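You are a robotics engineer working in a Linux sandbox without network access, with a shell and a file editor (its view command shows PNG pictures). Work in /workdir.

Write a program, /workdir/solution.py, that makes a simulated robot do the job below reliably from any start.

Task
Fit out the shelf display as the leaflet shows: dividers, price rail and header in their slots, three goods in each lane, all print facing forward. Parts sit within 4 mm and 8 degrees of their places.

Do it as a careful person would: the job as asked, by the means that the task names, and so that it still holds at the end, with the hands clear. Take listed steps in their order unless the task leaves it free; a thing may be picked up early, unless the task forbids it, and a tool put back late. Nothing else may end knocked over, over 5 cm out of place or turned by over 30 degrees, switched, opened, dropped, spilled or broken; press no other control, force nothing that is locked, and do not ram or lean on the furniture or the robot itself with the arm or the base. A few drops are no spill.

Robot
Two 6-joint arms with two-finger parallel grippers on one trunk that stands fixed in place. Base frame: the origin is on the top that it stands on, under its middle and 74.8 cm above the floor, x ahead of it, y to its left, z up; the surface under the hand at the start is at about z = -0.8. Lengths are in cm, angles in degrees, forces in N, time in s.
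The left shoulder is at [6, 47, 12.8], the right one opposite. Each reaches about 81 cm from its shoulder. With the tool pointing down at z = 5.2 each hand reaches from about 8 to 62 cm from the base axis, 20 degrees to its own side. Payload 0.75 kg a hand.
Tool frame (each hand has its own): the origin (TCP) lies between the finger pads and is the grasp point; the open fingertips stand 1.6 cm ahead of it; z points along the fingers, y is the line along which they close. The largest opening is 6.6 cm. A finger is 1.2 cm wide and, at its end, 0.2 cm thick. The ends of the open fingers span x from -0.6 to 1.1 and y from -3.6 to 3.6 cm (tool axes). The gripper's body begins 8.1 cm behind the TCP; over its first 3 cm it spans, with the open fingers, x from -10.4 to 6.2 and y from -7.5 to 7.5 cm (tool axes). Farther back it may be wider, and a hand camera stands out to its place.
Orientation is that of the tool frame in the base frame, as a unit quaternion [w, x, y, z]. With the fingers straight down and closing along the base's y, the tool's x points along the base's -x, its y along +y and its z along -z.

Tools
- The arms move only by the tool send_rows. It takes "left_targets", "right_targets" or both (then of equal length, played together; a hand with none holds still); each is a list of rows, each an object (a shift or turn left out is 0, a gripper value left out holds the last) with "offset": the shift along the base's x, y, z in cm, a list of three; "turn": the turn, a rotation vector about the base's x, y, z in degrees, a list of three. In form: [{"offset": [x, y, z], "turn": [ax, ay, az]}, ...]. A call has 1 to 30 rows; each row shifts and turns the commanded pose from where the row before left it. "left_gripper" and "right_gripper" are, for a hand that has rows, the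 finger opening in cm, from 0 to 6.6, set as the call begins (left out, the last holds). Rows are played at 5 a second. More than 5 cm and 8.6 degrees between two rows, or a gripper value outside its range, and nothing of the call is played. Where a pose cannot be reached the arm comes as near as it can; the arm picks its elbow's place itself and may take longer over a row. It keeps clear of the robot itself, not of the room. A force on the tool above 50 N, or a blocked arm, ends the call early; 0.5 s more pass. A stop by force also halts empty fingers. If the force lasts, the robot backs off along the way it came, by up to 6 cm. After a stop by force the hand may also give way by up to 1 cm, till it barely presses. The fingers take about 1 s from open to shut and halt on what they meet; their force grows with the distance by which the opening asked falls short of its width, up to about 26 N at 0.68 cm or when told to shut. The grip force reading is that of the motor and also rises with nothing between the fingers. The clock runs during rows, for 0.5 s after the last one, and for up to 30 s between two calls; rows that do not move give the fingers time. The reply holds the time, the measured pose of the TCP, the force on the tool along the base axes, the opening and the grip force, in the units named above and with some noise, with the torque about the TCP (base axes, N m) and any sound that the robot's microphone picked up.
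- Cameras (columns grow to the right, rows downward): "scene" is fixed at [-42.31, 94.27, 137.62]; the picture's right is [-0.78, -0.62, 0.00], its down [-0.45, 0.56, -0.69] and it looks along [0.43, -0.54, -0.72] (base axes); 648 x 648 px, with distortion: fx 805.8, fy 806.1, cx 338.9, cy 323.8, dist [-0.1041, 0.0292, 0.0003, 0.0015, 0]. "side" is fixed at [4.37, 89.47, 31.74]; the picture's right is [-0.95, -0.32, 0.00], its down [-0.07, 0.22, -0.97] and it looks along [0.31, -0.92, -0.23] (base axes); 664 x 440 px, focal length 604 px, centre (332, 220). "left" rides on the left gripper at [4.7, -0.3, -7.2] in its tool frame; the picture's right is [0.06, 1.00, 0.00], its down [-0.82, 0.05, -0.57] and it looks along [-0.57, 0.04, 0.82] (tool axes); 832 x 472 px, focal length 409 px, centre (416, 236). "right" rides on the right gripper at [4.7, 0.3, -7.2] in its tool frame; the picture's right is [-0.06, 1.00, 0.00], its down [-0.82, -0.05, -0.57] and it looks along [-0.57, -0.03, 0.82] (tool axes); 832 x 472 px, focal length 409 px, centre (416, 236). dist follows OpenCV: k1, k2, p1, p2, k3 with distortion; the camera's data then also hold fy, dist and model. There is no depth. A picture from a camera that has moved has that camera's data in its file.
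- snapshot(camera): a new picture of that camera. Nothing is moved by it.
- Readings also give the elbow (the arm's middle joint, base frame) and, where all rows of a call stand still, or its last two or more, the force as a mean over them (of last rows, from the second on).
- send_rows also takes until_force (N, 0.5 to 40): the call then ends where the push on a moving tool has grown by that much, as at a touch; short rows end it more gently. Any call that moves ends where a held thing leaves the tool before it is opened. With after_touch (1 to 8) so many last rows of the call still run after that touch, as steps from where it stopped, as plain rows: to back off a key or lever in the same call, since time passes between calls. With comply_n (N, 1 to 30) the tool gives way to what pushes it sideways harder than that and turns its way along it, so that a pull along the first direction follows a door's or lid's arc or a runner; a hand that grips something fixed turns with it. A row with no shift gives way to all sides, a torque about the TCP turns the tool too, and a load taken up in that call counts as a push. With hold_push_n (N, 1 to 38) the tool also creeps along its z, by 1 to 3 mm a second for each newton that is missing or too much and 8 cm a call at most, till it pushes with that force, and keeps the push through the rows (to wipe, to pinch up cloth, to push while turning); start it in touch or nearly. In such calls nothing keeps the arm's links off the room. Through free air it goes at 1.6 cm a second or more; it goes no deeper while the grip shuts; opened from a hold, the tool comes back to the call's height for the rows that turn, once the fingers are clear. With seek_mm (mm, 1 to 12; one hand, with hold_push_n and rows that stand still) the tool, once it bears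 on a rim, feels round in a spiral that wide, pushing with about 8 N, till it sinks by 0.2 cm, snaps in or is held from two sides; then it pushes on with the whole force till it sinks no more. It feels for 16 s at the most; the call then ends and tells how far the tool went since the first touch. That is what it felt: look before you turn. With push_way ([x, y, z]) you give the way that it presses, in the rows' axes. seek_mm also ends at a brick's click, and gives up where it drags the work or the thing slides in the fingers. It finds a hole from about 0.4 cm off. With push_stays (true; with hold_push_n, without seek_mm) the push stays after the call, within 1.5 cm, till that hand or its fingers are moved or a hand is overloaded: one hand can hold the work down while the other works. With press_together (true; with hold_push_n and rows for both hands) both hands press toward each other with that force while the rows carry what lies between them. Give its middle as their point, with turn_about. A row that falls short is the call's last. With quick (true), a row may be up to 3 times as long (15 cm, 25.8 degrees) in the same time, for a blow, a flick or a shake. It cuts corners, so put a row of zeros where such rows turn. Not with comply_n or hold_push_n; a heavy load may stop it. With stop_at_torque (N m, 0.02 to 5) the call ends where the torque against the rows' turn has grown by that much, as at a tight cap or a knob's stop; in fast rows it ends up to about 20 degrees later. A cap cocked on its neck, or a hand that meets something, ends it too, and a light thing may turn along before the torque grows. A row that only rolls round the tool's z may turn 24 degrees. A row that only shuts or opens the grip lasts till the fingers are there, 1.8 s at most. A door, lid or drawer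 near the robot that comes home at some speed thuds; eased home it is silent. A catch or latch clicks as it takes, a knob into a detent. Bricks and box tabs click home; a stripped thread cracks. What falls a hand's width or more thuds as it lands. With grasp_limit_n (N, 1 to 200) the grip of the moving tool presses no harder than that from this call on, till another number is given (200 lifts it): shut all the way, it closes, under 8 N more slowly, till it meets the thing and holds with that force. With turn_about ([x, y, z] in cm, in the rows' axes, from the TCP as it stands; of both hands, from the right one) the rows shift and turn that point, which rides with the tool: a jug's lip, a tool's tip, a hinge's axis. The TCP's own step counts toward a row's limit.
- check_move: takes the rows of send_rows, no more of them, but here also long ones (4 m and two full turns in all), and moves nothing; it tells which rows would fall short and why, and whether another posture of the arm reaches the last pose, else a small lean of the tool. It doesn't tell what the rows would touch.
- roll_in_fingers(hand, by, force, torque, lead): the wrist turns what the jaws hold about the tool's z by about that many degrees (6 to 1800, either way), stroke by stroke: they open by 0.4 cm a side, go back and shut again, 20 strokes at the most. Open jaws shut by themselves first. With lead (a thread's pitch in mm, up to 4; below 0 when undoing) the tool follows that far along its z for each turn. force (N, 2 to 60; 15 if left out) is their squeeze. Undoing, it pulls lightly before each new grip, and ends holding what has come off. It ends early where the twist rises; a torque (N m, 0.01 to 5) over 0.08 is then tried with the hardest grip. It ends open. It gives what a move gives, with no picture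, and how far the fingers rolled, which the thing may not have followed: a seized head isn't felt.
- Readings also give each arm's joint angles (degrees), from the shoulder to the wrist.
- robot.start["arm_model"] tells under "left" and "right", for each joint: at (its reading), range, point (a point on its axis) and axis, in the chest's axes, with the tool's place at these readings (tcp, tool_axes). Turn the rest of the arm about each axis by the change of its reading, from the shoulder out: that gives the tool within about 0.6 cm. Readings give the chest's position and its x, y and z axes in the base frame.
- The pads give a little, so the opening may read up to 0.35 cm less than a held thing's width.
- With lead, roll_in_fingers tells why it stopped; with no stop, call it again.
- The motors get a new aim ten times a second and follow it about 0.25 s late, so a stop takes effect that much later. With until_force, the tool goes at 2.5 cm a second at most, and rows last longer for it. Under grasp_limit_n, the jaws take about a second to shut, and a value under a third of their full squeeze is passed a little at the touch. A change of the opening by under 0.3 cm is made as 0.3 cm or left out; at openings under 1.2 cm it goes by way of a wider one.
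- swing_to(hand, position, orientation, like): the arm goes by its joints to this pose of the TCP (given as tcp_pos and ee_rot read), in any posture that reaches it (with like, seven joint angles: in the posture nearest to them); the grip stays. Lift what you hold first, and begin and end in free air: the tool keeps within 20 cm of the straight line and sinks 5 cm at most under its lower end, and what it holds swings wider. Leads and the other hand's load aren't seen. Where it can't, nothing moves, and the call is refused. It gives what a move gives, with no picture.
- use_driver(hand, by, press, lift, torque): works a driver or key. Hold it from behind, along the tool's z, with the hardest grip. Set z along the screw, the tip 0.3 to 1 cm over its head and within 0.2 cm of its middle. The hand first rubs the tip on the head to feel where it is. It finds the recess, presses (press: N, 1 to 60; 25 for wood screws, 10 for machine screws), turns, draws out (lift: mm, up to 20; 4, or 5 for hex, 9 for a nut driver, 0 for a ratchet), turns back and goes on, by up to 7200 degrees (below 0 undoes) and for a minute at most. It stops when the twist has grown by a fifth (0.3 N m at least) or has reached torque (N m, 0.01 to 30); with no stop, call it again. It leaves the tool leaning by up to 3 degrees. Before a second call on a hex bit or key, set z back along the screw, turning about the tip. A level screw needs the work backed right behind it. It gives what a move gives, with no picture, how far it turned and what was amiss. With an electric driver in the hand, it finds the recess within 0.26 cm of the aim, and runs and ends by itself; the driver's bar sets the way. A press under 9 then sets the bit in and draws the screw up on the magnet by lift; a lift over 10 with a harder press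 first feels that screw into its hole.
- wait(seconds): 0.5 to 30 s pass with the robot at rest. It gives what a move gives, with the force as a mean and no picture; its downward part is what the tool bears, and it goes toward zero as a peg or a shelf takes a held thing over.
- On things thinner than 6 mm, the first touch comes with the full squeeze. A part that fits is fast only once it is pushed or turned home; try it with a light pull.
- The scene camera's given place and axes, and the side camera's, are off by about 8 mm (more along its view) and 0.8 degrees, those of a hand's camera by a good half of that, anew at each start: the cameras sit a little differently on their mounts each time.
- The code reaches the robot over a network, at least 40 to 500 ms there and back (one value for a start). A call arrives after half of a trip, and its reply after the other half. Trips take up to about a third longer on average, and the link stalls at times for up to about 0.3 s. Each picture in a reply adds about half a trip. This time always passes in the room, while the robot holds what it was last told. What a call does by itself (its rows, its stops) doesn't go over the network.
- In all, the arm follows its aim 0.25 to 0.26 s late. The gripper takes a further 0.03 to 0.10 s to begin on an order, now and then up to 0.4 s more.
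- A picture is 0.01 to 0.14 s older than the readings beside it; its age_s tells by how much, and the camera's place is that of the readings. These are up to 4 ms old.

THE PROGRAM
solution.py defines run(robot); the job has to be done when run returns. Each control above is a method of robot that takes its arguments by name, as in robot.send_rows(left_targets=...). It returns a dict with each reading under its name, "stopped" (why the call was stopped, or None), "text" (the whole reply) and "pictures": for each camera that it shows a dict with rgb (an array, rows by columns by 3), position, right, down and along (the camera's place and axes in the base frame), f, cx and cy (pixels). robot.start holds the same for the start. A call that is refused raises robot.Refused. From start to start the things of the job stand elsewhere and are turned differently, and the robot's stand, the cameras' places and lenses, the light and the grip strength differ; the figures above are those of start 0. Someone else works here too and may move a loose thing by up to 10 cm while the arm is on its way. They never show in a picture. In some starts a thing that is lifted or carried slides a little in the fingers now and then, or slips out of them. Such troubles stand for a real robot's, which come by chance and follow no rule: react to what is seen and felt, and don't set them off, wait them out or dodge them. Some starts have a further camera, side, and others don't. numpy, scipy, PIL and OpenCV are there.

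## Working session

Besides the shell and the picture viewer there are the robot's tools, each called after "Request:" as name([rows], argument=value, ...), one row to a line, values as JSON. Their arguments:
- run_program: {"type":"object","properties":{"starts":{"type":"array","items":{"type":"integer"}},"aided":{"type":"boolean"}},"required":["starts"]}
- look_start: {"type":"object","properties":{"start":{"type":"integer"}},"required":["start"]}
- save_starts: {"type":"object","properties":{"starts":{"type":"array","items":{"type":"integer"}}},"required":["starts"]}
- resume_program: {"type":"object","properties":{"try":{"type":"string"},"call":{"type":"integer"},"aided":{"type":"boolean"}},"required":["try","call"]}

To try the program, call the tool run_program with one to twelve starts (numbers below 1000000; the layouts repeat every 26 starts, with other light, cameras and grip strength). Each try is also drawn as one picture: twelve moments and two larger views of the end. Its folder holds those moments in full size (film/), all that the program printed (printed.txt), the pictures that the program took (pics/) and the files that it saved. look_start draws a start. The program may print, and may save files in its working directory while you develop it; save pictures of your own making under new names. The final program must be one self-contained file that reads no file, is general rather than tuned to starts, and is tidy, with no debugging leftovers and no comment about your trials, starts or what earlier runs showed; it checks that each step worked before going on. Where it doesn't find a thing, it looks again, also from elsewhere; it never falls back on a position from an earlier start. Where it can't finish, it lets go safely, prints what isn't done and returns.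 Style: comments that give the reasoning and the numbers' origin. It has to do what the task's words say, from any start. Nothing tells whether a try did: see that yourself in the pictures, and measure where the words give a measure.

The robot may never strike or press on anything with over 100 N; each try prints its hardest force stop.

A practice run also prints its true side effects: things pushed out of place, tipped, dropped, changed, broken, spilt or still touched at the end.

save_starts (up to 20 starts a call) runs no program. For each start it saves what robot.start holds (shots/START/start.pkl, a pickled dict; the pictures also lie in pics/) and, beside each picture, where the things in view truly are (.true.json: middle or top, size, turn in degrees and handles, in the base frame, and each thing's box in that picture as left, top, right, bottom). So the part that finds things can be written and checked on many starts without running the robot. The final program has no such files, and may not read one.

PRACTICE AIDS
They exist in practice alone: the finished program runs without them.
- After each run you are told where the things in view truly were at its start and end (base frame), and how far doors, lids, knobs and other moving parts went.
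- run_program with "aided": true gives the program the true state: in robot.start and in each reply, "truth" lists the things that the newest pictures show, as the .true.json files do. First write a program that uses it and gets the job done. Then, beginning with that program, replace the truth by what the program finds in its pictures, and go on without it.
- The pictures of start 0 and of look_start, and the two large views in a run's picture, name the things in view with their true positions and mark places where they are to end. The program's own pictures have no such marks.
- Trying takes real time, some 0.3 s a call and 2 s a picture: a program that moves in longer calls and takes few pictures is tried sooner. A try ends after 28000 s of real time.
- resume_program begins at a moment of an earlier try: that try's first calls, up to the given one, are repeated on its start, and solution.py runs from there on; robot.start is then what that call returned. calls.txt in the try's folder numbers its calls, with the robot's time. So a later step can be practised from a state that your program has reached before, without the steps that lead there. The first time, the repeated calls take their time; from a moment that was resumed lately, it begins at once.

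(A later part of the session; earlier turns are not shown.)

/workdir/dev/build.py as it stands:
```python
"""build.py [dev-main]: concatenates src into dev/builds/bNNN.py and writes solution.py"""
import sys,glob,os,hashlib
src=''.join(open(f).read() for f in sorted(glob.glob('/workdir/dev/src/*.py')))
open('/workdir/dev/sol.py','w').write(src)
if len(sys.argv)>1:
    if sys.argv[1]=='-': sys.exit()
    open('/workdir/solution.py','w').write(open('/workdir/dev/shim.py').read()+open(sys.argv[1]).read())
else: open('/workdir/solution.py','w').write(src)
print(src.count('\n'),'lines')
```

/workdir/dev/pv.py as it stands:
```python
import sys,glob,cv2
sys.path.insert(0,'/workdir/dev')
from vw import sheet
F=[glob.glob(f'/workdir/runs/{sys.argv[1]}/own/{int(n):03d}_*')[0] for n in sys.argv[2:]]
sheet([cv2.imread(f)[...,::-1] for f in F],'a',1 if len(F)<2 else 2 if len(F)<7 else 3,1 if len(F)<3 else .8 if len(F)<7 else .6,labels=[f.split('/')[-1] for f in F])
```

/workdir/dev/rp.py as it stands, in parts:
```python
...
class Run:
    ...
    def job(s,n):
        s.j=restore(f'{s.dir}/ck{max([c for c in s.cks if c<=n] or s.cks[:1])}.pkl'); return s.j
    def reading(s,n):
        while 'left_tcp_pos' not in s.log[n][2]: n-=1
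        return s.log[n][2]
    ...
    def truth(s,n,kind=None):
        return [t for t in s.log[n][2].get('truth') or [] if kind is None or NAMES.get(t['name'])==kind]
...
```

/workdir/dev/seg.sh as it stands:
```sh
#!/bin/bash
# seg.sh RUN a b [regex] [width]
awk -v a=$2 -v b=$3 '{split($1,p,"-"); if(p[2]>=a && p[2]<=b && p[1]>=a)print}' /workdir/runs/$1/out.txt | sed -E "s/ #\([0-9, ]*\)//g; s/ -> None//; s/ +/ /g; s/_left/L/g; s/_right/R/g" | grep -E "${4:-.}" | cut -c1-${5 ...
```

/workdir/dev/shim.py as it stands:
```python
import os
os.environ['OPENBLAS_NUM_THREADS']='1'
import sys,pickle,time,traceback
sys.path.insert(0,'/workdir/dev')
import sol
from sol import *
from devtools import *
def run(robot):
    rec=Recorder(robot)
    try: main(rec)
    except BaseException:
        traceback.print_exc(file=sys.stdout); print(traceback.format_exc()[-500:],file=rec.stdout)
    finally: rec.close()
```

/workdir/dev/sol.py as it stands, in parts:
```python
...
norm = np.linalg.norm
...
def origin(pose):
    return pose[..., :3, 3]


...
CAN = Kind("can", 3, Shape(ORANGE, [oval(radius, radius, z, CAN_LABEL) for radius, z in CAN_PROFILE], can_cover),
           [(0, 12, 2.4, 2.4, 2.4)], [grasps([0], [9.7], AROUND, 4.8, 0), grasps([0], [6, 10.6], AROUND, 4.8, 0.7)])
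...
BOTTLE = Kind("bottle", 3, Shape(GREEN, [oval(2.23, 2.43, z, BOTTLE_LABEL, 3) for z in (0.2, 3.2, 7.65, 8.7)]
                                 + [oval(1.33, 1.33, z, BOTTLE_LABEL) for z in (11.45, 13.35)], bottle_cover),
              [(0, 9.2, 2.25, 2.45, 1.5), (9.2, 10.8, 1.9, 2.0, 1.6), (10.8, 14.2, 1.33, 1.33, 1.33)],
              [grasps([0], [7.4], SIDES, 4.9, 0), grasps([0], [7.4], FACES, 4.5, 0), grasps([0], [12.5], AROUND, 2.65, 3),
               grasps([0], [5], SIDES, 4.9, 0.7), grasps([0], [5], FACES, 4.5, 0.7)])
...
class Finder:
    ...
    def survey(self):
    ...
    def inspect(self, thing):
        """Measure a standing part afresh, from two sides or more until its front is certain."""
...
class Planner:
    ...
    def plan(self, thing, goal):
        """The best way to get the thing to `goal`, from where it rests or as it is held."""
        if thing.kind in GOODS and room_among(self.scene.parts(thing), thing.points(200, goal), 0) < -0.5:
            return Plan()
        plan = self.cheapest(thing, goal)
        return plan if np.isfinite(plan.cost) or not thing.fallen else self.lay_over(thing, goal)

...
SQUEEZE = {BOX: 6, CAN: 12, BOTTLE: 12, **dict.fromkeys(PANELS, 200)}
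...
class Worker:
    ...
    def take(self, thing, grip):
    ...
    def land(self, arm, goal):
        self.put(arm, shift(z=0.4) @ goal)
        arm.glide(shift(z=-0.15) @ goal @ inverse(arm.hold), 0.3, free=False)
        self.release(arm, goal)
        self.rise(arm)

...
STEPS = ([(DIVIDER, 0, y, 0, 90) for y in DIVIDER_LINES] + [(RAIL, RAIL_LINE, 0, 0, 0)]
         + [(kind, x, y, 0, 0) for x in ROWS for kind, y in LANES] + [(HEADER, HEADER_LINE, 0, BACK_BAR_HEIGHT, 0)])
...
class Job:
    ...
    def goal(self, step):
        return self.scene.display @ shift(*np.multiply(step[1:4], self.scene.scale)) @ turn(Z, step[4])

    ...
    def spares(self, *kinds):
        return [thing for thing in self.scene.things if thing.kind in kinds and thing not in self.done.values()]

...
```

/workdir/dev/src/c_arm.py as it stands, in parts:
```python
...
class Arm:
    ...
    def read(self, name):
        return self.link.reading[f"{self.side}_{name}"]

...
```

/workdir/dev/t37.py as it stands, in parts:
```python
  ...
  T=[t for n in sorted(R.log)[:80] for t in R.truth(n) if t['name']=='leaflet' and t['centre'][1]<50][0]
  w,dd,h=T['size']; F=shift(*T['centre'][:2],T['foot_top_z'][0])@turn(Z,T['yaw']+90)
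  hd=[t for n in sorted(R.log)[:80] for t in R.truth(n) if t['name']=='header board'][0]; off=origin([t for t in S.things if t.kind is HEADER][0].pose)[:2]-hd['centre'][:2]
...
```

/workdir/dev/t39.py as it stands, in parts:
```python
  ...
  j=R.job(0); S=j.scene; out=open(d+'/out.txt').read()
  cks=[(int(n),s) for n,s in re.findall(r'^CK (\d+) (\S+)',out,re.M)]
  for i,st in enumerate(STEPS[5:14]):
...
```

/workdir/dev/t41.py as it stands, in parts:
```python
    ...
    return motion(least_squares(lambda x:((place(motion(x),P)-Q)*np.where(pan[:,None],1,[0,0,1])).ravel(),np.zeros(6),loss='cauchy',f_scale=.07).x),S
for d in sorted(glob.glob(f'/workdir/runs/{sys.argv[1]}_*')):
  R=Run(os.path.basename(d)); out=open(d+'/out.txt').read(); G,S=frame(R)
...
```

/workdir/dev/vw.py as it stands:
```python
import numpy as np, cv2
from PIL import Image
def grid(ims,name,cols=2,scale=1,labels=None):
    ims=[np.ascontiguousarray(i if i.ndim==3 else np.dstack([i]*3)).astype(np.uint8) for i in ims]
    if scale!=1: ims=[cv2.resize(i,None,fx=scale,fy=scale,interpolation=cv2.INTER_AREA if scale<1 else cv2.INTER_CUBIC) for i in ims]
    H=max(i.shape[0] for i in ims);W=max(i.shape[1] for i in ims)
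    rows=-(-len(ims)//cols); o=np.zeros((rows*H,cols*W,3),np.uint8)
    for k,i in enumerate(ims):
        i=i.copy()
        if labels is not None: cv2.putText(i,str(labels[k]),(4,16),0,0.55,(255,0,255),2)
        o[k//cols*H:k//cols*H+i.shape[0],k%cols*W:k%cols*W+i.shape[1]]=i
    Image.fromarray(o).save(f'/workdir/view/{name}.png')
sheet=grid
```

Request:
run_program(starts=[29,31,34,37,40,44,49,52], aided=true)

```text
start 29: the program ran to its end; ended at 2355 s after 1016 calls; force stops 0; side effects: none; picture: runs/030_start29/film.png
truly, at the start (base frame, cm): shelf divider middle [25.9, 37.6, 3.5], turned 5.0 degrees; shelf divider middle [26.2, 33.5, 3.5], turned 5.0 degrees; shelf divider middle [26.6, 29.4, 3.5], turned 5.0 degrees; shelf divider middle [26.9, 25.2, 3.5], turned 5.0 degrees; price rail middle [38.9, 32.5, 2.3], turned -85.0 degrees; header board middle [43.8, 32.9, 10.8], turned -85.0 degrees; dish soap bottle middle [30.1, -39.7, 7.2], turned 22.0 degrees; dish soap bottle middle [18.6, -32.7, 7.2], turned 168.0 degrees; dish soap bottle middle [25.1, -23.5, 7.2], turned -139.0 degrees; scouring powder can middle [12.8, -2.8, 6.0], turned 63.0 degrees; scouring powder can middle [35.0, -18.1, 6.0], turned 138.0 degrees; scouring powder can middle [44.6, -17.6, 6.0], turned 58.0 degrees; soap pad box middle [43.4, -39.8, 5.0], turned -13.0 degrees; soap pad box middle [20.1, -14.4, 5.0], turned 56.0 degrees; soap pad box middle [52.7, -33.8, 5.0], turned -7.0 degrees; leaflet middle [59.5, 2.1, 12.9], turned -85.0 degrees
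truly, at the end (base frame, cm): shelf divider middle [33.4, 13.2, 3.5], turned 5.0 degrees; shelf divider middle [34.1, 6.4, 3.5], turned 5.0 degrees; shelf divider middle [34.7, -0.4, 3.5], turned 5.0 degrees; shelf divider middle [35.2, -7.2, 3.5], turned 5.0 degrees; price rail middle [25.9, 2.3, 2.3], turned -85.0 degrees; header board middle [43.3, 3.8, 10.8], turned -85.0 degrees; dish soap bottle middle [28.4, 9.3, 8.8], turned -85.0 degrees; dish soap bottle middle [33.8, 9.9, 8.8], turned -86.0 degrees; dish soap bottle middle [39.0, 10.1, 8.8], turned -85.0 degrees; scouring powder can middle [39.5, 3.5, 7.7], turned -86.0 degrees; scouring powder can middle [34.4, 3.1, 7.7], turned -86.0 degrees; scouring powder can middle [29.1, 2.6, 7.7], turned -85.0 degrees; soap pad box middle [29.6, -4.2, 6.6], turned -85.0 degrees; soap pad box middle [40.3, -3.3, 6.6], turned -86.0 degrees; soap pad box middle [34.9, -3.7, 6.6], turned -85.0 degrees

start 31: the program ran to its end; ended at 2274 s after 979 calls; force stops 0; side effects: sd soap was dropped, not set down; sd powder was dropped, not set down; sd powder was dropped, not set down; picture: runs/030_start31/film.png
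truly, at the start (base frame, cm): shelf divider middle [26.2, 33.3, 3.5], turned 2.0 degrees; shelf divider middle [26.4, 29.0, 3.5], turned 2.0 degrees; shelf divider middle [26.5, 24.7, 3.5], turned 2.0 degrees; shelf divider middle [26.7, 20.4, 3.5], turned 2.0 degrees; price rail middle [38.9, 27.3, 2.4], turned -88.0 degrees; header board middle [44.0, 27.5, 11.1], turned -88.0 degrees; dish soap bottle middle [58.5, -34.0, 7.4], turned 180.0 degrees; dish soap bottle middle [13.2, -22.6, 7.4], turned 136.0 degrees; dish soap bottle middle [25.2, -47.8, 7.4], turned 8.0 degrees; scouring powder can middle [10.5, -7.5, 6.2], turned -97.0 degrees; scouring powder can middle [20.1, -36.6, 6.2], turned -11.0 degrees; scouring powder can middle [39.7, -31.1, 6.2], turned 77.0 degrees; soap pad box middle [37.5, -21.7, 5.1], turned -77.0 degrees; soap pad box middle [30.6, -36.6, 5.1], turned -124.0 degrees; soap pad box middle [42.1, -42.5, 5.1], turned 77.0 degrees; leaflet middle [58.1, -5.1, 13.5], turned -89.0 degrees
truly, at the end (base frame, cm): shelf divider middle [32.6, 8.7, 3.5], turned 2.0 degrees; shelf divider middle [32.8, 1.9, 3.5], turned 2.0 degrees; shelf divider middle [33.4, -12.9, 3.5], turned 2.0 degrees; shelf divider middle [33.2, -5.5, 3.5], turned 2.0 degrees; price rail middle [24.3, -2.3, 2.4], turned -88.0 degrees; header board middle [42.2, -1.7, 11.1], turned -88.0 degrees; dish soap bottle middle [32.7, 5.2, 9.1], turned -89.0 degrees; dish soap bottle middle [38.3, 5.3, 9.1], turned -87.0 degrees; dish soap bottle middle [27.3, 5.0, 9.1], turned -88.0 degrees; scouring powder can middle [38.4, -1.9, 7.9], turned -88.0 degrees; scouring powder can middle [27.5, -2.2, 7.9], turned -88.0 degrees; scouring powder can middle [33.0, -2.0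, 7.9], turned -88.0 degrees; soap pad box middle [38.7, -8.9, 6.8], turned -88.0 degrees; soap pad box middle [33.3, -9.0, 6.8], turned -89.0 degrees; soap pad box middle [27.9, -9.2, 6.8], turned -88.0 degrees; leaflet middle [58.1, -5.1, 13.5], turned -89.0 degrees

start 34: the program ran to its end; ended at 2582 s after 1119 calls; force stops 0; side effects: none; picture: runs/030_start34/film.png
truly, at the start (base frame, cm): shelf divider middle [23.0, 34.4, 2.5], turned 11.0 degrees; shelf divider middle [23.7, 30.7, 2.5], turned 11.0 degrees; shelf divider middle [24.4, 27.0, 2.5], turned 11.0 degrees; shelf divider middle [25.2, 23.2, 2.5], turned 11.0 degrees; price rail middle [36.6, 31.2, 1.4], turned -79.0 degrees; header board middle [41.1, 32.1, 9.2], turned -79.0 degrees; dish soap bottle middle [40.4, -16.6, 5.8], turned -95.0 degrees; dish soap bottle middle [48.5, -47.8, 5.8], turned 52.0 degrees; dish soap bottle middle [32.7, -27.6, 5.8], turned 25.0 degrees; scouring powder can middle [11.7, -19.5, 4.8], turned -175.0 degrees; scouring powder can middle [22.7, -19.7, 4.8], turned 168.0 degrees; scouring powder can middle [17.9, -8.6, 4.8], turned 151.0 degrees; soap pad box middle [60.5, -26.1, 3.8], turned -79.0 degrees; soap pad box middle [30.8, -20.2, 3.8], turned -35.0 degrees; soap pad box middle [40.2, -26.2, 3.8], turned 63.0 degrees; leaflet middle [60.1, 3.2, 13.4], turned -79.0 degrees
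truly, at the end (base frame, cm): shelf divider middle [33.2, 10.6, 2.5], turned 11.0 degrees; shelf divider middle [36.7, -8.0, 2.5], turned 11.0 degrees; shelf divider middle [34.3, 4.4, 2.5], turned 11.0 degrees; shelf divider middle [35.5, -1.6, 2.5], turned 11.0 degrees; price rail middle [27.4, 0.0, 1.4], turned -79.0 degrees; header board middle [42.9, 3.0, 9.2], turned -79.0 degrees; dish soap bottle middle [38.7, 8.5, 7.4], turned -79.0 degrees; dish soap bottle middle [29.0, 6.8, 7.4], turned -77.0 degrees; dish soap bottle middle [33.8, 7.7, 7.4], turned -84.0 degrees; scouring powder can middle [30.2, 0.6, 6.3], turned -80.0 degrees; scouring powder can middle [34.9, 1.5, 6.3], turned -79.0 degrees; scouring powder can middle [39.6, 2.3, 6.3], turned -79.0 degrees; soap pad box middle [36.2, -4.6, 5.4], turned -80.0 degrees; soap pad box middle [40.7, -3.8, 5.4], turned -81.0 degrees; soap pad box middle [31.3, -5.7, 5.4], turned -79.0 degrees

start 37: the program ran to its end; ended at 3234 s after 1301 calls; force stops 0; side effects: sd pads was dropped, not set down; sd soap was dropped, not set down; picture: runs/030_start37/film.png
truly, at the start (base frame, cm): shelf divider middle [19.5, 36.3, 3.4], turned 12.0 degrees; shelf divider middle [20.4, 32.4, 3.4], turned 12.0 degrees; shelf divider middle [21.2, 28.4, 3.4], turned 12.0 degrees; shelf divider middle [22.0, 24.5, 3.4], turned 12.0 degrees; price rail middle [33.1, 33.0, 2.3], turned -78.0 degrees; header board middle [37.8, 34.0, 10.5], turned -78.0 degrees; dish soap bottle middle [34.9, -39.6, 7.0], turned 18.0 degrees; dish soap bottle middle [40.4, -46.0, 7.0], turned -93.0 degrees; dish soap bottle middle [45.3, -25.2, 7.0], turned 33.0 degrees; scouring powder can middle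 [7.4, -10.9, 5.9], turned 97.0 degrees; scouring powder can middle [24.4, -29.5, 5.9], turned -159.0 degrees; scouring powder can middle [42.7, -13.2, 5.9], turned 38.0 degrees; soap pad box middle [17.8, -3.3, 4.9], turned -151.0 degrees; soap pad box middle [23.2, -19.9, 4.9], turned -97.0 degrees; soap pad box middle [59.9, -28.3, 4.9], turned 124.0 degrees; leaflet middle [56.4, 5.0, 12.8], turned -79.0 degrees
truly, at the end (base frame, cm): shelf divider middle [30.2, 12.9, 3.4], turned 12.0 degrees; shelf divider middle [34.3, -6.6, 3.4], turned 12.0 degrees; shelf divider middle [31.5, 6.5, 3.4], turned 12.0 degrees; shelf divider middle [32.9, -0.1, 3.4], turned 12.0 degrees; price rail middle [24.2, 1.5, 2.3], turned -78.0 degrees; header board middle [40.8, 5.1, 10.5], turned -78.0 degrees; dish soap bottle middle [25.7, 8.5, 8.6], turned -78.0 degrees; dish soap bottle middle [30.8, 9.7, 8.6], turned -80.0 degrees; dish soap bottle middle [35.9, 10.6, 8.6], turned -78.0 degrees; scouring powder can middle [32.2, 3.3, 7.5], turned -78.0 degrees; scouring powder can middle [37.4, 4.3, 7.5], turned -78.0 degrees; scouring powder can middle [27.2, 2.3, 7.5], turned -76.0 degrees; soap pad box middle [38.7, -2.4, 6.5], turned -78.0 degrees; soap pad box middle [33.5, -3.4, 6.5], turned -78.0 degrees; soap pad box middle [28.6, -4.4, 6.5], turned -78.0 degrees; leaflet middle [56.4, 5.0, 12.8], turned -79.0 degrees

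start 40: the program ran to its end; ended at 3310 s after 1452 calls; force stops 0; side effects: none; picture: runs/030_start40/film.png
truly, at the start (base frame, cm): shelf divider middle [30.7, 28.4, 2.9], turned 1.0 degrees; shelf divider middle [30.7, 24.4, 2.9], turned 1.0 degrees; shelf divider middle [30.8, 20.4, 2.9], turned 1.0 degrees; shelf divider middle [30.9, 16.5, 2.9], turned 1.0 degrees; price rail middle [43.4, 22.7, 1.8], turned -89.0 degrees; header board middle [48.1, 22.7, 9.9], turned -89.0 degrees; dish soap bottle middle [45.8, -30.3, 6.5], turned -154.0 degrees; dish soap bottle middle [20.0, -43.9, 6.5], turned 86.0 degrees; dish soap bottle middle [42.9, -50.7, 6.5], turned 13.0 degrees; scouring powder can middle [5.2, -30.2, 5.4], turned -101.0 degrees; scouring powder can middle [34.4, -34.4, 5.4], turned 22.0 degrees; scouring powder can middle [15.5, -18.2, 5.4], turned -161.0 degrees; soap pad box middle [24.5, -8.2, 4.4], turned -7.0 degrees; soap pad box middle [19.5, -29.6, 4.4], turned 2.0 degrees; soap pad box middle [33.1, -46.0, 4.4], turned 136.0 degrees; leaflet middle [61.9, -9.0, 13.7], turned -89.0 degrees
truly, at the end (base frame, cm): shelf divider middle [36.8, -9.8, 2.9], turned 1.0 degrees; shelf divider middle [37.0, -16.5, 2.9], turned 1.0 degrees; shelf divider middle [36.6, 3.4, 2.9], turned 1.0 degrees; shelf divider middle [36.7, -2.9, 2.9], turned 1.0 degrees; price rail middle [28.3, -6.7, 2.3], turned -89.0 degrees; header board middle [45.2, -6.4, 9.9], turned -89.0 degrees; dish soap bottle middle [36.7, 0.1, 8.0], turned -89.0 degrees; dish soap bottle middle [31.5, 0.1, 8.0], turned -90.0 degrees; dish soap bottle middle [41.8, 0.2, 8.0], turned -88.0 degrees; scouring powder can middle [31.6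, -6.6, 7.0], turned -90.0 degrees; scouring powder can middle [36.7, -6.4, 7.0], turned -89.0 degrees; scouring powder can middle [41.8, -6.3, 7.0], turned -90.0 degrees; soap pad box middle [42.0, -12.9, 6.0], turned -89.0 degrees; soap pad box middle [31.7, -13.0, 6.0], turned -89.0 degrees; soap pad box middle [36.8, -12.9, 6.0], turned -88.0 degrees; leaflet middle [61.9, -9.0, 13.7], turned -89.0 degrees

start 44: the program ran to its end; ended at 2618 s after 1021 calls; force stops 0; side effects: sd powder was dropped, not set down; sd pads was dropped, not set down; sd pads was dropped, not set down; picture: runs/030_start44/film.png
truly, at the start (base frame, cm): shelf divider middle [26.7, 36.0, 3.3], turned 8.0 degrees; shelf divider middle [27.2, 32.2, 3.3], turned 8.0 degrees; shelf divider middle [27.7, 28.5, 3.3], turned 8.0 degrees; shelf divider middle [28.3, 24.7, 3.3], turned 8.0 degrees; price rail middle [40.0, 32.2, 2.3], turned -82.0 degrees; header board middle [44.6, 32.8, 10.1], turned -82.0 degrees; dish soap bottle middle [35.4, -47.8, 6.7], turned 124.0 degrees; dish soap bottle middle [37.1, -29.1, 6.7], turned 165.0 degrees; dish soap bottle middle [22.8, 5.2, 6.7], turned 18.0 degrees; scouring powder can middle [35.2, -21.8, 5.7], turned -167.0 degrees; scouring powder can middle [44.4, -16.3, 5.7], turned -137.0 degrees; scouring powder can middle [25.0, -11.2, 5.7], turned 31.0 degrees; soap pad box middle [13.7, -3.6, 4.7], turned 116.0 degrees; soap pad box middle [11.0, -15.2, 4.7], turned -103.0 degrees; soap pad box middle [43.0, -39.3, 4.7], turned 91.0 degrees; leaflet middle [60.1, -1.9, 13.9], turned -83.0 degrees
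truly, at the end (base frame, cm): shelf divider middle [35.7, 11.7, 3.3], turned 8.0 degrees; shelf divider middle [36.6, 5.3, 3.3], turned 8.0 degrees; shelf divider middle [37.5, -0.7, 3.3], turned 8.0 degrees; shelf divider middle [38.4, -6.9, 3.3], turned 8.0 degrees; price rail middle [29.4, 1.4, 2.3], turned -82.0 degrees; header board middle [45.2, 3.6, 10.1], turned -82.0 degrees; dish soap bottle middle [36.1, 8.5, 8.2], turned -82.0 degrees; dish soap bottle middle [31.4, 7.8, 8.2], turned -82.0 degrees; dish soap bottle middle [41.0, 9.2, 8.2], turned -82.0 degrees; scouring powder can middle [32.2, 1.8, 7.2], turned -82.0 degrees; scouring powder can middle [36.9, 2.4, 7.2], turned -81.0 degrees; scouring powder can middle [41.9, 3.2, 7.2], turned -82.0 degrees; soap pad box middle [32.8, -4.5, 6.2], turned -82.0 degrees; soap pad box middle [42.7, -3.1, 6.2], turned -82.0 degrees; soap pad box middle [38.1, -3.7, 6.2], turned -84.0 degrees; leaflet middle [60.1, -1.9, 13.9], turned -83.0 degrees

start 49: the program ran to its end; ended at 2130 s after 889 calls; force stops 0; side effects: none; picture: runs/030_start49/film.png
truly, at the start (base frame, cm): shelf divider middle [31.0, 36.4, 2.4], turned 3.0 degrees; shelf divider middle [31.3, 32.7, 2.4], turned 3.0 degrees; shelf divider middle [31.5, 29.0, 2.4], turned 3.0 degrees; shelf divider middle [31.7, 25.3, 2.4], turned 3.0 degrees; price rail middle [44.1, 31.6, 1.4], turned -87.0 degrees; header board middle [48.6, 31.9, 8.9], turned -87.0 degrees; dish soap bottle middle [24.7, -44.9, 5.7], turned -74.0 degrees; dish soap bottle middle [9.6, -9.6, 5.7], turned -128.0 degrees; dish soap bottle middle [42.5, -35.7, 5.7], turned 44.0 degrees; scouring powder can middle [21.4, -8.8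, 4.7], turned 115.0 degrees; scouring powder can middle [59.7, -32.4, 4.7], turned 157.0 degrees; scouring powder can middle [42.8, -23.7, 4.7], turned 121.0 degrees; soap pad box middle [21.5, 9.0, 3.8], turned -174.0 degrees; soap pad box middle [34.0, -15.2, 3.8], turned 61.0 degrees; soap pad box middle [30.8, -33.6, 3.8], turned 68.0 degrees; leaflet middle [62.5, -1.6, 11.9], turned -84.0 degrees
truly, at the end (base frame, cm): shelf divider middle [38.0, 11.3, 2.4], turned 3.0 degrees; shelf divider middle [38.4, 5.3, 2.4], turned 3.0 degrees; shelf divider middle [38.8, -0.8, 2.4], turned 3.0 degrees; shelf divider middle [39.2, -6.8, 2.4], turned 3.0 degrees; price rail middle [31.1, 1.8, 1.4], turned -87.0 degrees; header board middle [46.6, 2.8, 8.9], turned -87.0 degrees; dish soap bottle middle [33.5, 8.0, 7.2], turned -87.0 degrees; dish soap bottle middle [43.0, 8.6, 7.2], turned -87.0 degrees; dish soap bottle middle [38.3, 8.4, 7.2], turned -86.0 degrees; scouring powder can middle [38.7, 2.2, 6.2], turned -87.0 degrees; scouring powder can middle [33.8, 1.9, 6.2], turned -83.0 degrees; scouring powder can middle [43.3, 2.5, 6.2], turned -87.0 degrees; soap pad box middle [34.3, -4.2, 5.2], turned -87.0 degrees; soap pad box middle [39.0, -3.9, 5.2], turned -86.0 degrees; soap pad box middle [43.5, -3.5, 5.2], turned -86.0 degrees

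start 52: the program ran to its end; ended at 2695 s after 1144 calls; force stops 0; side effects: sd pads was dropped, not set down; sd soap was dropped, not set down; picture: runs/030_start52/film.png
truly, at the start (base frame, cm): shelf divider middle [27.4, 35.6, 2.8], turned 2.0 degrees; shelf divider middle [27.6, 31.5, 2.8], turned 2.0 degrees; shelf divider middle [27.7, 27.5, 2.8], turned 2.0 degrees; shelf divider middle [27.9, 23.4, 2.8], turned 2.0 degrees; price rail middle [40.2, 30.0, 1.7], turned -88.0 degrees; header board middle [45.1, 30.2, 10.0], turned -88.0 degrees; dish soap bottle middle [27.2, -20.1, 6.4], turned -115.0 degrees; dish soap bottle middle [32.2, -32.2, 6.4], turned 24.0 degrees; dish soap bottle middle [43.3, -13.8, 6.4], turned 9.0 degrees; scouring powder can middle [43.0, -21.8, 5.3], turned -60.0 degrees; scouring powder can middle [43.3, -29.5, 5.3], turned -99.0 degrees; scouring powder can middle [22.7, -10.4, 5.3], turned -38.0 degrees; soap pad box middle [17.2, -26.7, 4.3], turned 131.0 degrees; soap pad box middle [16.7, 4.7, 4.3], turned -42.0 degrees; soap pad box middle [55.8, -31.1, 4.3], turned 20.0 degrees; leaflet middle [59.5, 1.6, 12.2], turned -90.0 degrees
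truly, at the end (base frame, cm): shelf divider middle [34.0, 10.8, 2.8], turned 2.0 degrees; shelf divider middle [34.2, 4.4, 2.8], turned 2.0 degrees; shelf divider middle [34.9, -9.2, 2.8], turned 3.0 degrees; shelf divider middle [34.6, -2.6, 2.8], turned 2.0 degrees; price rail middle [26.2, 0.4, 1.7], turned -87.0 degrees; header board middle [43.1, 1.1, 10.0], turned -88.0 degrees; dish soap bottle middle [34.1, 7.5, 8.0], turned -88.0 degrees; dish soap bottle middle [28.9, 7.3, 8.0], turned -92.0 degrees; dish soap bottle middle [39.2, 7.9, 8.0], turned -88.0 degrees; scouring powder can middle [39.7, 1.1, 6.9], turned -87.0 degrees; scouring powder can middle [29.3, 0.5, 6.9], turned -88.0 degrees; scouring powder can middle [34.5, 0.7, 6.9], turned -88.0 degrees; soap pad box middle [29.5, -6.2, 5.9], turned -87.0 degrees; soap pad box middle [39.9, -5.8, 5.9], turned -88.0 degrees; soap pad box middle [34.7, -5.9, 5.9], turned -88.0 degrees
```

```bash
cd /workdir/dev && python3 jd.py 030; rm -rf ../runs/*/pics
```

```text
== 030_start29 DONE worst bot6:0.20 hea14:0.19 can7:0.14[-0.05 -0.19 -0.02] ang 1(box) ['calls 1016']
    SB dev drop [339, 376, 543] 
    SB the right arm stopped: stopped in row 11 (right hand): the h [427] 
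    note 375 heard: thud 2
    note 427  (right hand): the held thing left the tool 1
== 030_start31 DONE worst div2:0.33 div0:0.28 can7:0.19[-0.07  0.32 -0.04] ang 6(div) ['calls 979']
    SB dev drop [348, 468, 498] 
    note 347 heard: thud 3
== 030_start34 DONE worst box5:0.20 div0:0.18 box8:0.17[-0.19  0.06  0.01] ang 5(bot) ['calls 1119']
    SB dev drop [300, 477, 614] 
    SB the right arm stopped: stopped in row 22 (right hand): the h [544] 
    SB a box is not where it was [645] 
    note 476 heard: thud 2
    note 544  (right hand): the held thing left the tool 2
== 030_start37 DONE worst hea14:0.23 can13:0.18 bot6:0.17[ 0.21  0.1  -0.01] ang 2(bot) ['calls 1301']
    SB dev drop [313, 388, 515] 
    SB the bottle has swivelled in the fingers [554, 565, 573, 581] 7
    SB the right arm stopped: stopped in row 11 (right hand): the h [618] 
    SB the left arm finds no free way [908, 918] 
    note 312 heard: thud 4
    note 618  (right hand): the held thing left the tool 1
== 030_start40 DONE worst pri4:0.62 div2:0.37 box8:0.20[-0.42  0.    0.45] ang 16(pri) ['calls 1452']
    SB dev drop [333, 466, 526] 
    SB something holds the left hand up [588, 605] 
    SB a box has moved [771] 
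    SB the right arm stopped: stopped in row 10 (right hand): the h [829] 
    SB the right arm stopped: stopped in row 9 (right hand): the he [979] 
    SB something holds the right hand up [1179] 
    SB the can has swivelled in the fingers [1190] 
    note 332 heard: thud 5
    note 829  (right hand): the held thing left the tool 2
== 030_start44 DONE worst box11:0.31 div2:0.24 bot12:0.18[-0.31  0.04 -0.03] ang 6(div) ['calls 1021']
    SB dev drop [444, 474, 520] 
    SB the right arm stopped: stopped in row 9 (right hand): the he [647] 
    note 443 heard: thud 3
    note 647  (right hand): the held thing left the tool 1
== 030_start49 DONE worst box5:0.24 hea14:0.15 can10:0.12[-0.24  0.02 -0.01] ang 4(can) ['calls 889']
    SB dev drop [416, 594] 
    SB a can is not where it was [608] 
    note 415 heard: thud 2
== 030_start52 DONE worst div2:0.30 bot6:0.26 can7:0.12[-0.08  0.29  0.01] ang 6(div) ['calls 1144']
    SB dev drop [84, 365, 496] 
    SB the right arm finds no free way [122] 
    SB the bottle has swivelled in the fingers [548] 
    SB the right arm stopped: stopped in row 6 (right hand): the he [559] 
    SB something holds the right hand up [752] 
    note 83 heard: thud 3
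    note 559  (right hand): the held thing left the tool 1
    note 743 the arm would meet the other arm 1
```

```bash
cd /workdir/dev && cat > t44.py <<'EOF'
"""when panels start to lean"""
from rp import *
for d in sorted(glob.glob(f'/workdir/runs/{sys.argv[1]}_*')):
  R=Run(os.path.basename(d))
  if not R.cks: continue
  j=R.job(0); S=j.scene; out=open(d+'/out.txt').read(); s=''
  cks=[(int(n),s) for n,s in re.findall(r'^CK (\d+) (\S+)',out,re.M)]
  acts=[(int(a),int(b),w) for a,b,w in re.findall(r'^ *(\d+)-(\d+) +(release|rise|press_home|land|put|take|come_over|look|close_on) ',out,re.M)]
  for i,st in enumerate(STEPS[:5]):
    g=origin(j.goal(st)); last=0; m=0
    for n in sorted(R.log):
      T=[t for t in R.truth(n,st[0].name) if norm(g[:2]-t['centre'][:2])<1.2 and t['foot_top_z'][0]<g[2]-.5]
      if T:
        t=T[0]['tilt']
        if (t>3)!=(last>3): s+=f" {i}:{m}-{n}:{t}{[w for a,b,w in acts if a<n<=b][-1:]}{[c[1:4] for k,c in cks if k<n][-1]}".replace("'",'')
        last=t; m=n
  print(d[14:],s)
EOF
python3 t44.py 027; python3 t44.py 030; for x in "29 427" "34 544" "37 618" "40 829" "40 979" "44 647" "52 559"; do set -- $x; echo "$x $(./seg.sh 030_start$1 $(($2-90)) $2 ' take ' 130 | tail -1) $(./seg.sh 030_start$1 $(($2-20)) $2 '!!' 30 | head -1)"; done
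```

```text
027_start42 
027_start43 
027_start44 
027_start45 
027_start46 
027_start47 
027_start48 
027_start50 
027_start51 
030_start29 
030_start31  0:496-497:6[come_over]can 1:496-497:6[come_over]can 1:642-643:0[put]box 2:496-497:6[come_over]can
030_start34  0:475-476:6[come_over]box 0:708-709:0[take]box 0:1073-1074:4[press_home]hea
030_start37  0:311-312:6[come_over]box 0:460-461:0[land]box 0:461-462:6[land]box 0:480-481:0[land]box 1:311-312:6[come_over]box 1:1016-1017:2[put]can 2:386-387:6[come_over]box 2:714-715:1[land]bot
030_start40  0:524-525:5[come_over]can 1:524-525:6[come_over]can 1:566-567:1[land]box 2:524-525:6[come_over]can 2:873-874:0[land]can 2:1174-1175:6[put]can 3:524-525:6[come_over]can 3:587-588:1[take]can 4:331-332:6[]box 4:357-358:0[rise]box 4:1174-1175:16[put]can
030_start44  1:170-171:4[release]div 1:607-608:3[land]box 2:212-213:6[release]div
030_start49 
030_start52  1:363-364:6[come_over]box 1:435-436:3[put]box 1:436-437:7[put]box 1:437-438:1[land]box 1:494-495:6[come_over]bot 1:751-752:3[put]box 1:752-753:4[]box 1:753-754:1[rise]box 2:363-364:6[come_over]box
29 427  409-420 take bottle<20.90 -9.16 2.45 h-2.9 l91.7> [right,<1.22 -0.18 12.72 h-15.0 l100.0>,2.748,4.000] (1.0s)  425-427 come_over right <13.8
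34 544  529-537 take box<34.42 -12.08 1.99 h44.9 l90.5> [right,<0.43 -0.00 8.72 h180.0 l120.0>,4.938,0.700]   542-544 come_over right <44.4
37 618  532-540 take bottle<39.48 -25.72 2.20 h-154.0 l91.3> [right,<-0.63 -0.00 1.35 h180.0 l80.0>,4.941,0.000]   603-610 bring right <3.23 -18
40 829  818-827 take can<34.92 -34.44 -0.57 h112.1 l0.0> [right,<-0.49 -0.28 11.06 h-150.0 l160.0>,4.766,0.700]   827-829 rise right -> !! Setb
40 979  969-977 take can<5.63 -30.21 -0.59 h-9.8 l0.0> [right,<-0.72 0.00 10.84 h180.0 l140.0>,4.766,0.700]   977-979 rise right -> !! Setb
44 647  640-646 take bottle<34.95 -47.89 0.19 h-146.6 l0.0> [right,<-0.72 0.00 7.37 h180.0 l140.0>,4.674,0.000]   646-647 rise right -> !! Setb
52 559  525-534 take bottle<23.46 2.71 2.15 h-86.9 l91.7> [right,<0.00 0.75 2.05 h-90.0 l80.0>,4.577,0.000]   539-548 bring right <0.17 -13
```

```bash
cd /workdir/dev && grep -l -i "crush\|spoil\|dent" ../runs/*/calls.txt ../runs/*/printed.txt 2>/dev/null | head -3; ls m_*.py; cat > m_sq.py <<'EOF'
def main(robot):
    job=Job(robot); job.finder.survey(); SQUEEZE[CAN]=SQUEEZE[BOTTLE]=200
    for kind in (CAN,BOTTLE):
        t=min(job.spares(kind),key=lambda t:job.planner.plan(t,t.pose).cost); job.finder.inspect(t)
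        g=job.planner.plan(t,t.pose).first; job.worker.take(t,g); r=robot.wait(seconds=3)
        print(kind.name,g.width,r[g.arm.side+'_finger_gap'],r[g.arm.side+'_grasp_force']); job.worker.land(g.arm,t.home)
EOF
python3 build.py m_sq.py
```

```text
m_a.py
m_all.py
m_b.py
m_cal.py
m_drop.py
m_sign.py
m_survey.py
m_x.py
2238 lines
```

Request:
run_program(starts=[5,6], aided=true)

```text
start 5: the program ran to its end; ended at 346 s after 116 calls; force stops 0; side effects: none; picture: runs/031_start5/film.png
truly, at the start (base frame, cm): shelf divider middle [26.2, 33.3, 3.5], turned 2.0 degrees; shelf divider middle [26.4, 29.0, 3.5], turned 2.0 degrees; shelf divider middle [26.5, 24.7, 3.5], turned 2.0 degrees; shelf divider middle [26.7, 20.4, 3.5], turned 2.0 degrees; price rail middle [38.9, 27.3, 2.4], turned -88.0 degrees; header board middle [44.0, 27.5, 11.1], turned -88.0 degrees; dish soap bottle middle [58.5, -34.0, 7.4], turned 180.0 degrees; dish soap bottle middle [13.2, -22.6, 7.4], turned 136.0 degrees; dish soap bottle middle [25.2, -47.8, 7.4], turned 8.0 degrees; scouring powder can middle [10.5, -7.5, 6.2], turned -97.0 degrees; scouring powder can middle [20.1, -36.6, 6.2], turned -11.0 degrees; scouring powder can middle [39.7, -31.1, 6.2], turned 77.0 degrees; soap pad box middle [37.5, -21.7, 5.1], turned -77.0 degrees; soap pad box middle [30.6, -36.6, 5.1], turned -124.0 degrees; soap pad box middle [42.1, -42.5, 5.1], turned 77.0 degrees; leaflet middle [58.1, -5.1, 13.5], turned -89.0 degrees
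truly, at the end (base frame, cm): shelf divider middle [26.2, 33.3, 3.5], turned 2.0 degrees; shelf divider middle [26.4, 29.0, 3.5], turned 2.0 degrees; shelf divider middle [26.5, 24.7, 3.5], turned 2.0 degrees; shelf divider middle [26.7, 20.4, 3.5], turned 2.0 degrees; price rail middle [38.9, 27.3, 2.4], turned -88.0 degrees; header board middle [44.0, 27.5, 11.1], turned -88.0 degrees; dish soap bottle middle [58.5, -34.0, 7.4], turned 180.0 degrees; dish soap bottle middle [13.2, -22.6, 7.4], turned 136.0 degrees; dish soap bottle middle [25.2, -47.8, 7.4], turned 8.0 degrees; scouring powder can middle [10.5, -7.5, 6.2], turned -97.0 degrees; scouring powder can middle [20.1, -36.6, 6.2], turned -11.0 degrees; scouring powder can middle [39.6, -31.3, 6.2], turned 77.0 degrees; soap pad box middle [37.5, -21.7, 5.1], turned -77.0 degrees; soap pad box middle [30.6, -36.6, 5.1], turned -124.0 degrees; soap pad box middle [42.1, -42.5, 5.1], turned 77.0 degrees

start 6: the program ran to its end; ended at 281 s after 105 calls; force stops 0; side effects: none; picture: runs/031_start6/film.png
truly, at the start (base frame, cm): shelf divider middle [32.0, 27.0, 3.2], turned -5.0 degrees; shelf divider middle [31.6, 22.9, 3.2], turned -5.0 degrees; shelf divider middle [31.3, 18.8, 3.2], turned -5.0 degrees; shelf divider middle [30.9, 14.6, 3.2], turned -5.0 degrees; price rail middle [43.9, 19.8, 2.1], turned -95.0 degrees; header board middle [48.9, 19.4, 10.6], turned -95.0 degrees; dish soap bottle middle [31.7, -42.7, 6.9], turned -51.0 degrees; dish soap bottle middle [23.0, -37.9, 6.9], turned -161.0 degrees; dish soap bottle middle [27.7, -27.9, 6.9], turned 81.0 degrees; scouring powder can middle [18.2, -15.2, 5.8], turned 107.0 degrees; scouring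 powder can middle [30.2, -54.2, 5.8], turned -112.0 degrees; scouring powder can middle [36.3, -34.3, 5.8], turned -54.0 degrees; soap pad box middle [10.6, -27.8, 4.7], turned -88.0 degrees; soap pad box middle [17.3, -56.5, 4.7], turned 62.0 degrees; soap pad box middle [44.8, -52.3, 4.7], turned 11.0 degrees; leaflet middle [55.9, -16.4, 12.0], turned -90.0 degrees
truly, at the end (base frame, cm): shelf divider middle [32.0, 27.0, 3.2], turned -5.0 degrees; shelf divider middle [31.6, 22.9, 3.2], turned -5.0 degrees; shelf divider middle [31.3, 18.8, 3.2], turned -5.0 degrees; shelf divider middle [30.9, 14.6, 3.2], turned -5.0 degrees; price rail middle [43.9, 19.8, 2.1], turned -95.0 degrees; header board middle [48.9, 19.4, 10.6], turned -95.0 degrees; dish soap bottle middle [31.7, -42.7, 6.9], turned -51.0 degrees; dish soap bottle middle [23.0, -37.9, 6.9], turned -161.0 degrees; dish soap bottle middle [27.6, -28.0, 6.9], turned 81.0 degrees; scouring powder can middle [18.2, -15.2, 5.8], turned 107.0 degrees; scouring powder can middle [30.2, -54.2, 5.8], turned -112.0 degrees; scouring powder can middle [36.3, -34.3, 5.8], turned -54.0 degrees; soap pad box middle [10.6, -27.8, 4.7], turned -88.0 degrees; soap pad box middle [17.3, -56.5, 4.7], turned 62.0 degrees; soap pad box middle [44.8, -52.3, 4.7], turned 11.0 degrees; leaflet middle [55.9, -16.4, 12.0], turned -90.0 degrees
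```

```bash
cd /workdir/dev && cat ../runs/031*/out.txt | tail -8
```

```text
can 5.179269559491233 5.09 32.9
bottle 5.2871710086473005 4.96 32.3
calls 116 t 346.2 real 218 cpu 28
can 4.978308049837537 4.9 32.8
bottle 4.667163796722691 4.48 32.5
calls 105 t 280.5 real 189 cpu 30
```

```bash
cd /workdir/dev && ./seg.sh 030_start40 1140 1192 'locate can.*(L,|R,).*\]|take|put|SETBACK|check_ends' 150 | tail -14; python3 - <<'EOF'
from rp import *
R=Run('030_start40')
last=None
for n in range(1150,1192):
    T=sorted([(t['centre'],t['tilt']) for t in R.truth(n,'can') if t['centre'][0]<35])
    if T and T!=last: print(n,[t for t in T if not last or t not in last],R.reading(n)['right_force'] if n>1171 else '',end='; '); last=T
EOF
python3 pv.py 030_start40 $(ls ../runs/030_start40/own | awk -F_ '$1>1160 && $1<1174{print $1}')
```

```text
1145-1146 put right <19.41 2.04 5.16 h94.9 l0.0> 0.200 
1146-1147 put right <19.41 2.04 2.86 h94.9 l0.0> 
1147-1148 put right <19.41 2.04 0.16 h94.9 l0.0> 0.500 
1148-1149 put right <19.41 2.04 -0.24 h94.9 l0.0> 
1158-1158 locate can<19.41 2.04 -0.64 h94.9 l0.0> [1156R,1158L] [35] -> [0.524,0.417,-0.006,True] <19.46 2.22 -0.58 h95.5 l0.0> 
1158-1166 take can<19.46 2.22 -0.58 h95.5 l0.0> [right,<0.22 -0.06 10.38 h-15.0 l170.0>,4.766,0.000] 
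1174-1174 locate can<36.71 -6.15 12.70 h0.3 l5.8> [1173L,1174R] [35] -> [0.200,0.106,-0.033,False] <35.63 -6.17 14.51 h0.3 l5.3> 
1174-1174 locate can<36.71 -6.15 12.70 h0.3 l5.8> [1173L,1174R] [35] -> [0.287,0.148,-0.071,False] <34.52 -5.80 13.19 h0.8 l8.9> 
1174-1174 locate can<36.71 -6.15 12.70 h0.3 l5.8> [1173L,1174R] [35] -> [0.283,0.158,-0.055,False] <34.49 -5.84 13.00 h0.7 l9.5> 
1174-1178 put right <36.65 -6.44 6.75 h1.0 l0.0> 0.200 
1178-1179 put right <37.05 -6.44 4.45 h1.0 l0.0> -> !! Setback('something holds the right hand up') 
1190-1190 locate can<35.36 -6.57 8.20 h0.6 l0.2> [1189L,1190R] [35] -> [0.190,0.075,0.017,False] <36.08 -6.66 9.81 h0.5 l0.0> 
1190-1190 locate can<35.36 -6.57 8.20 h0.6 l0.2> [1189L,1190R] [35] -> [0.293,0.145,-0.048,False] <30.78 -5.54 9.67 h0.6 l28.3> 
1190-1190 locate can<35.36 -6.57 8.20 h0.6 l0.2> [1189L,1190R] [35] -> [0.451,0.131,-0.073,True] <30.29 -5.37 9.99 h0.7 l34.8> 
1150 [([19.0, 2.2, 5.4], 0), ([31.6, -6.5, 7.0], 0)] ; 1151 [([19.1, 2.2, 5.4], 0)] ; 1166 [([19.1, 2.1, 5.4], 1)] ; 1167 [([19.2, 2.1, 9.2], 0)] ; 1168 [([19.1, 2.1, 22.1], 1)] ; 1169 [([33.9, -7.1, 26.1], 6)] ; 1170 [([34.7, -6.4, 21.6], 1)] ; 1171 [] ; 1175 [([29.9, -5.5, 5.8], 63)] [-2.7, -4.8, -1.7]; 1177 [([34.8, -6.1, 13.0], 22)] [1.2, 1.2, -1.4]; 1178 [] [-5.1, -6.3, -5.4]; 1180 [([29.9, -5.4, 5.8], 63)] [4.4, 1.8, 9.4]; 1181 [([29.9, -5.5, 5.8], 63)] [-4.6, -6.6, -5.5]; 1184 [([32.8, -6.2, 22.5], 33)] [2.9, 4.5, -1.5]; 1185 [([33.3, -6.1, 15.0], 33)] [4.8, 7.2, -1.5]; 1190 [([33.2, -6.1, 15.0], 33)] [3.9, 6.8, -1.4]; 
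```

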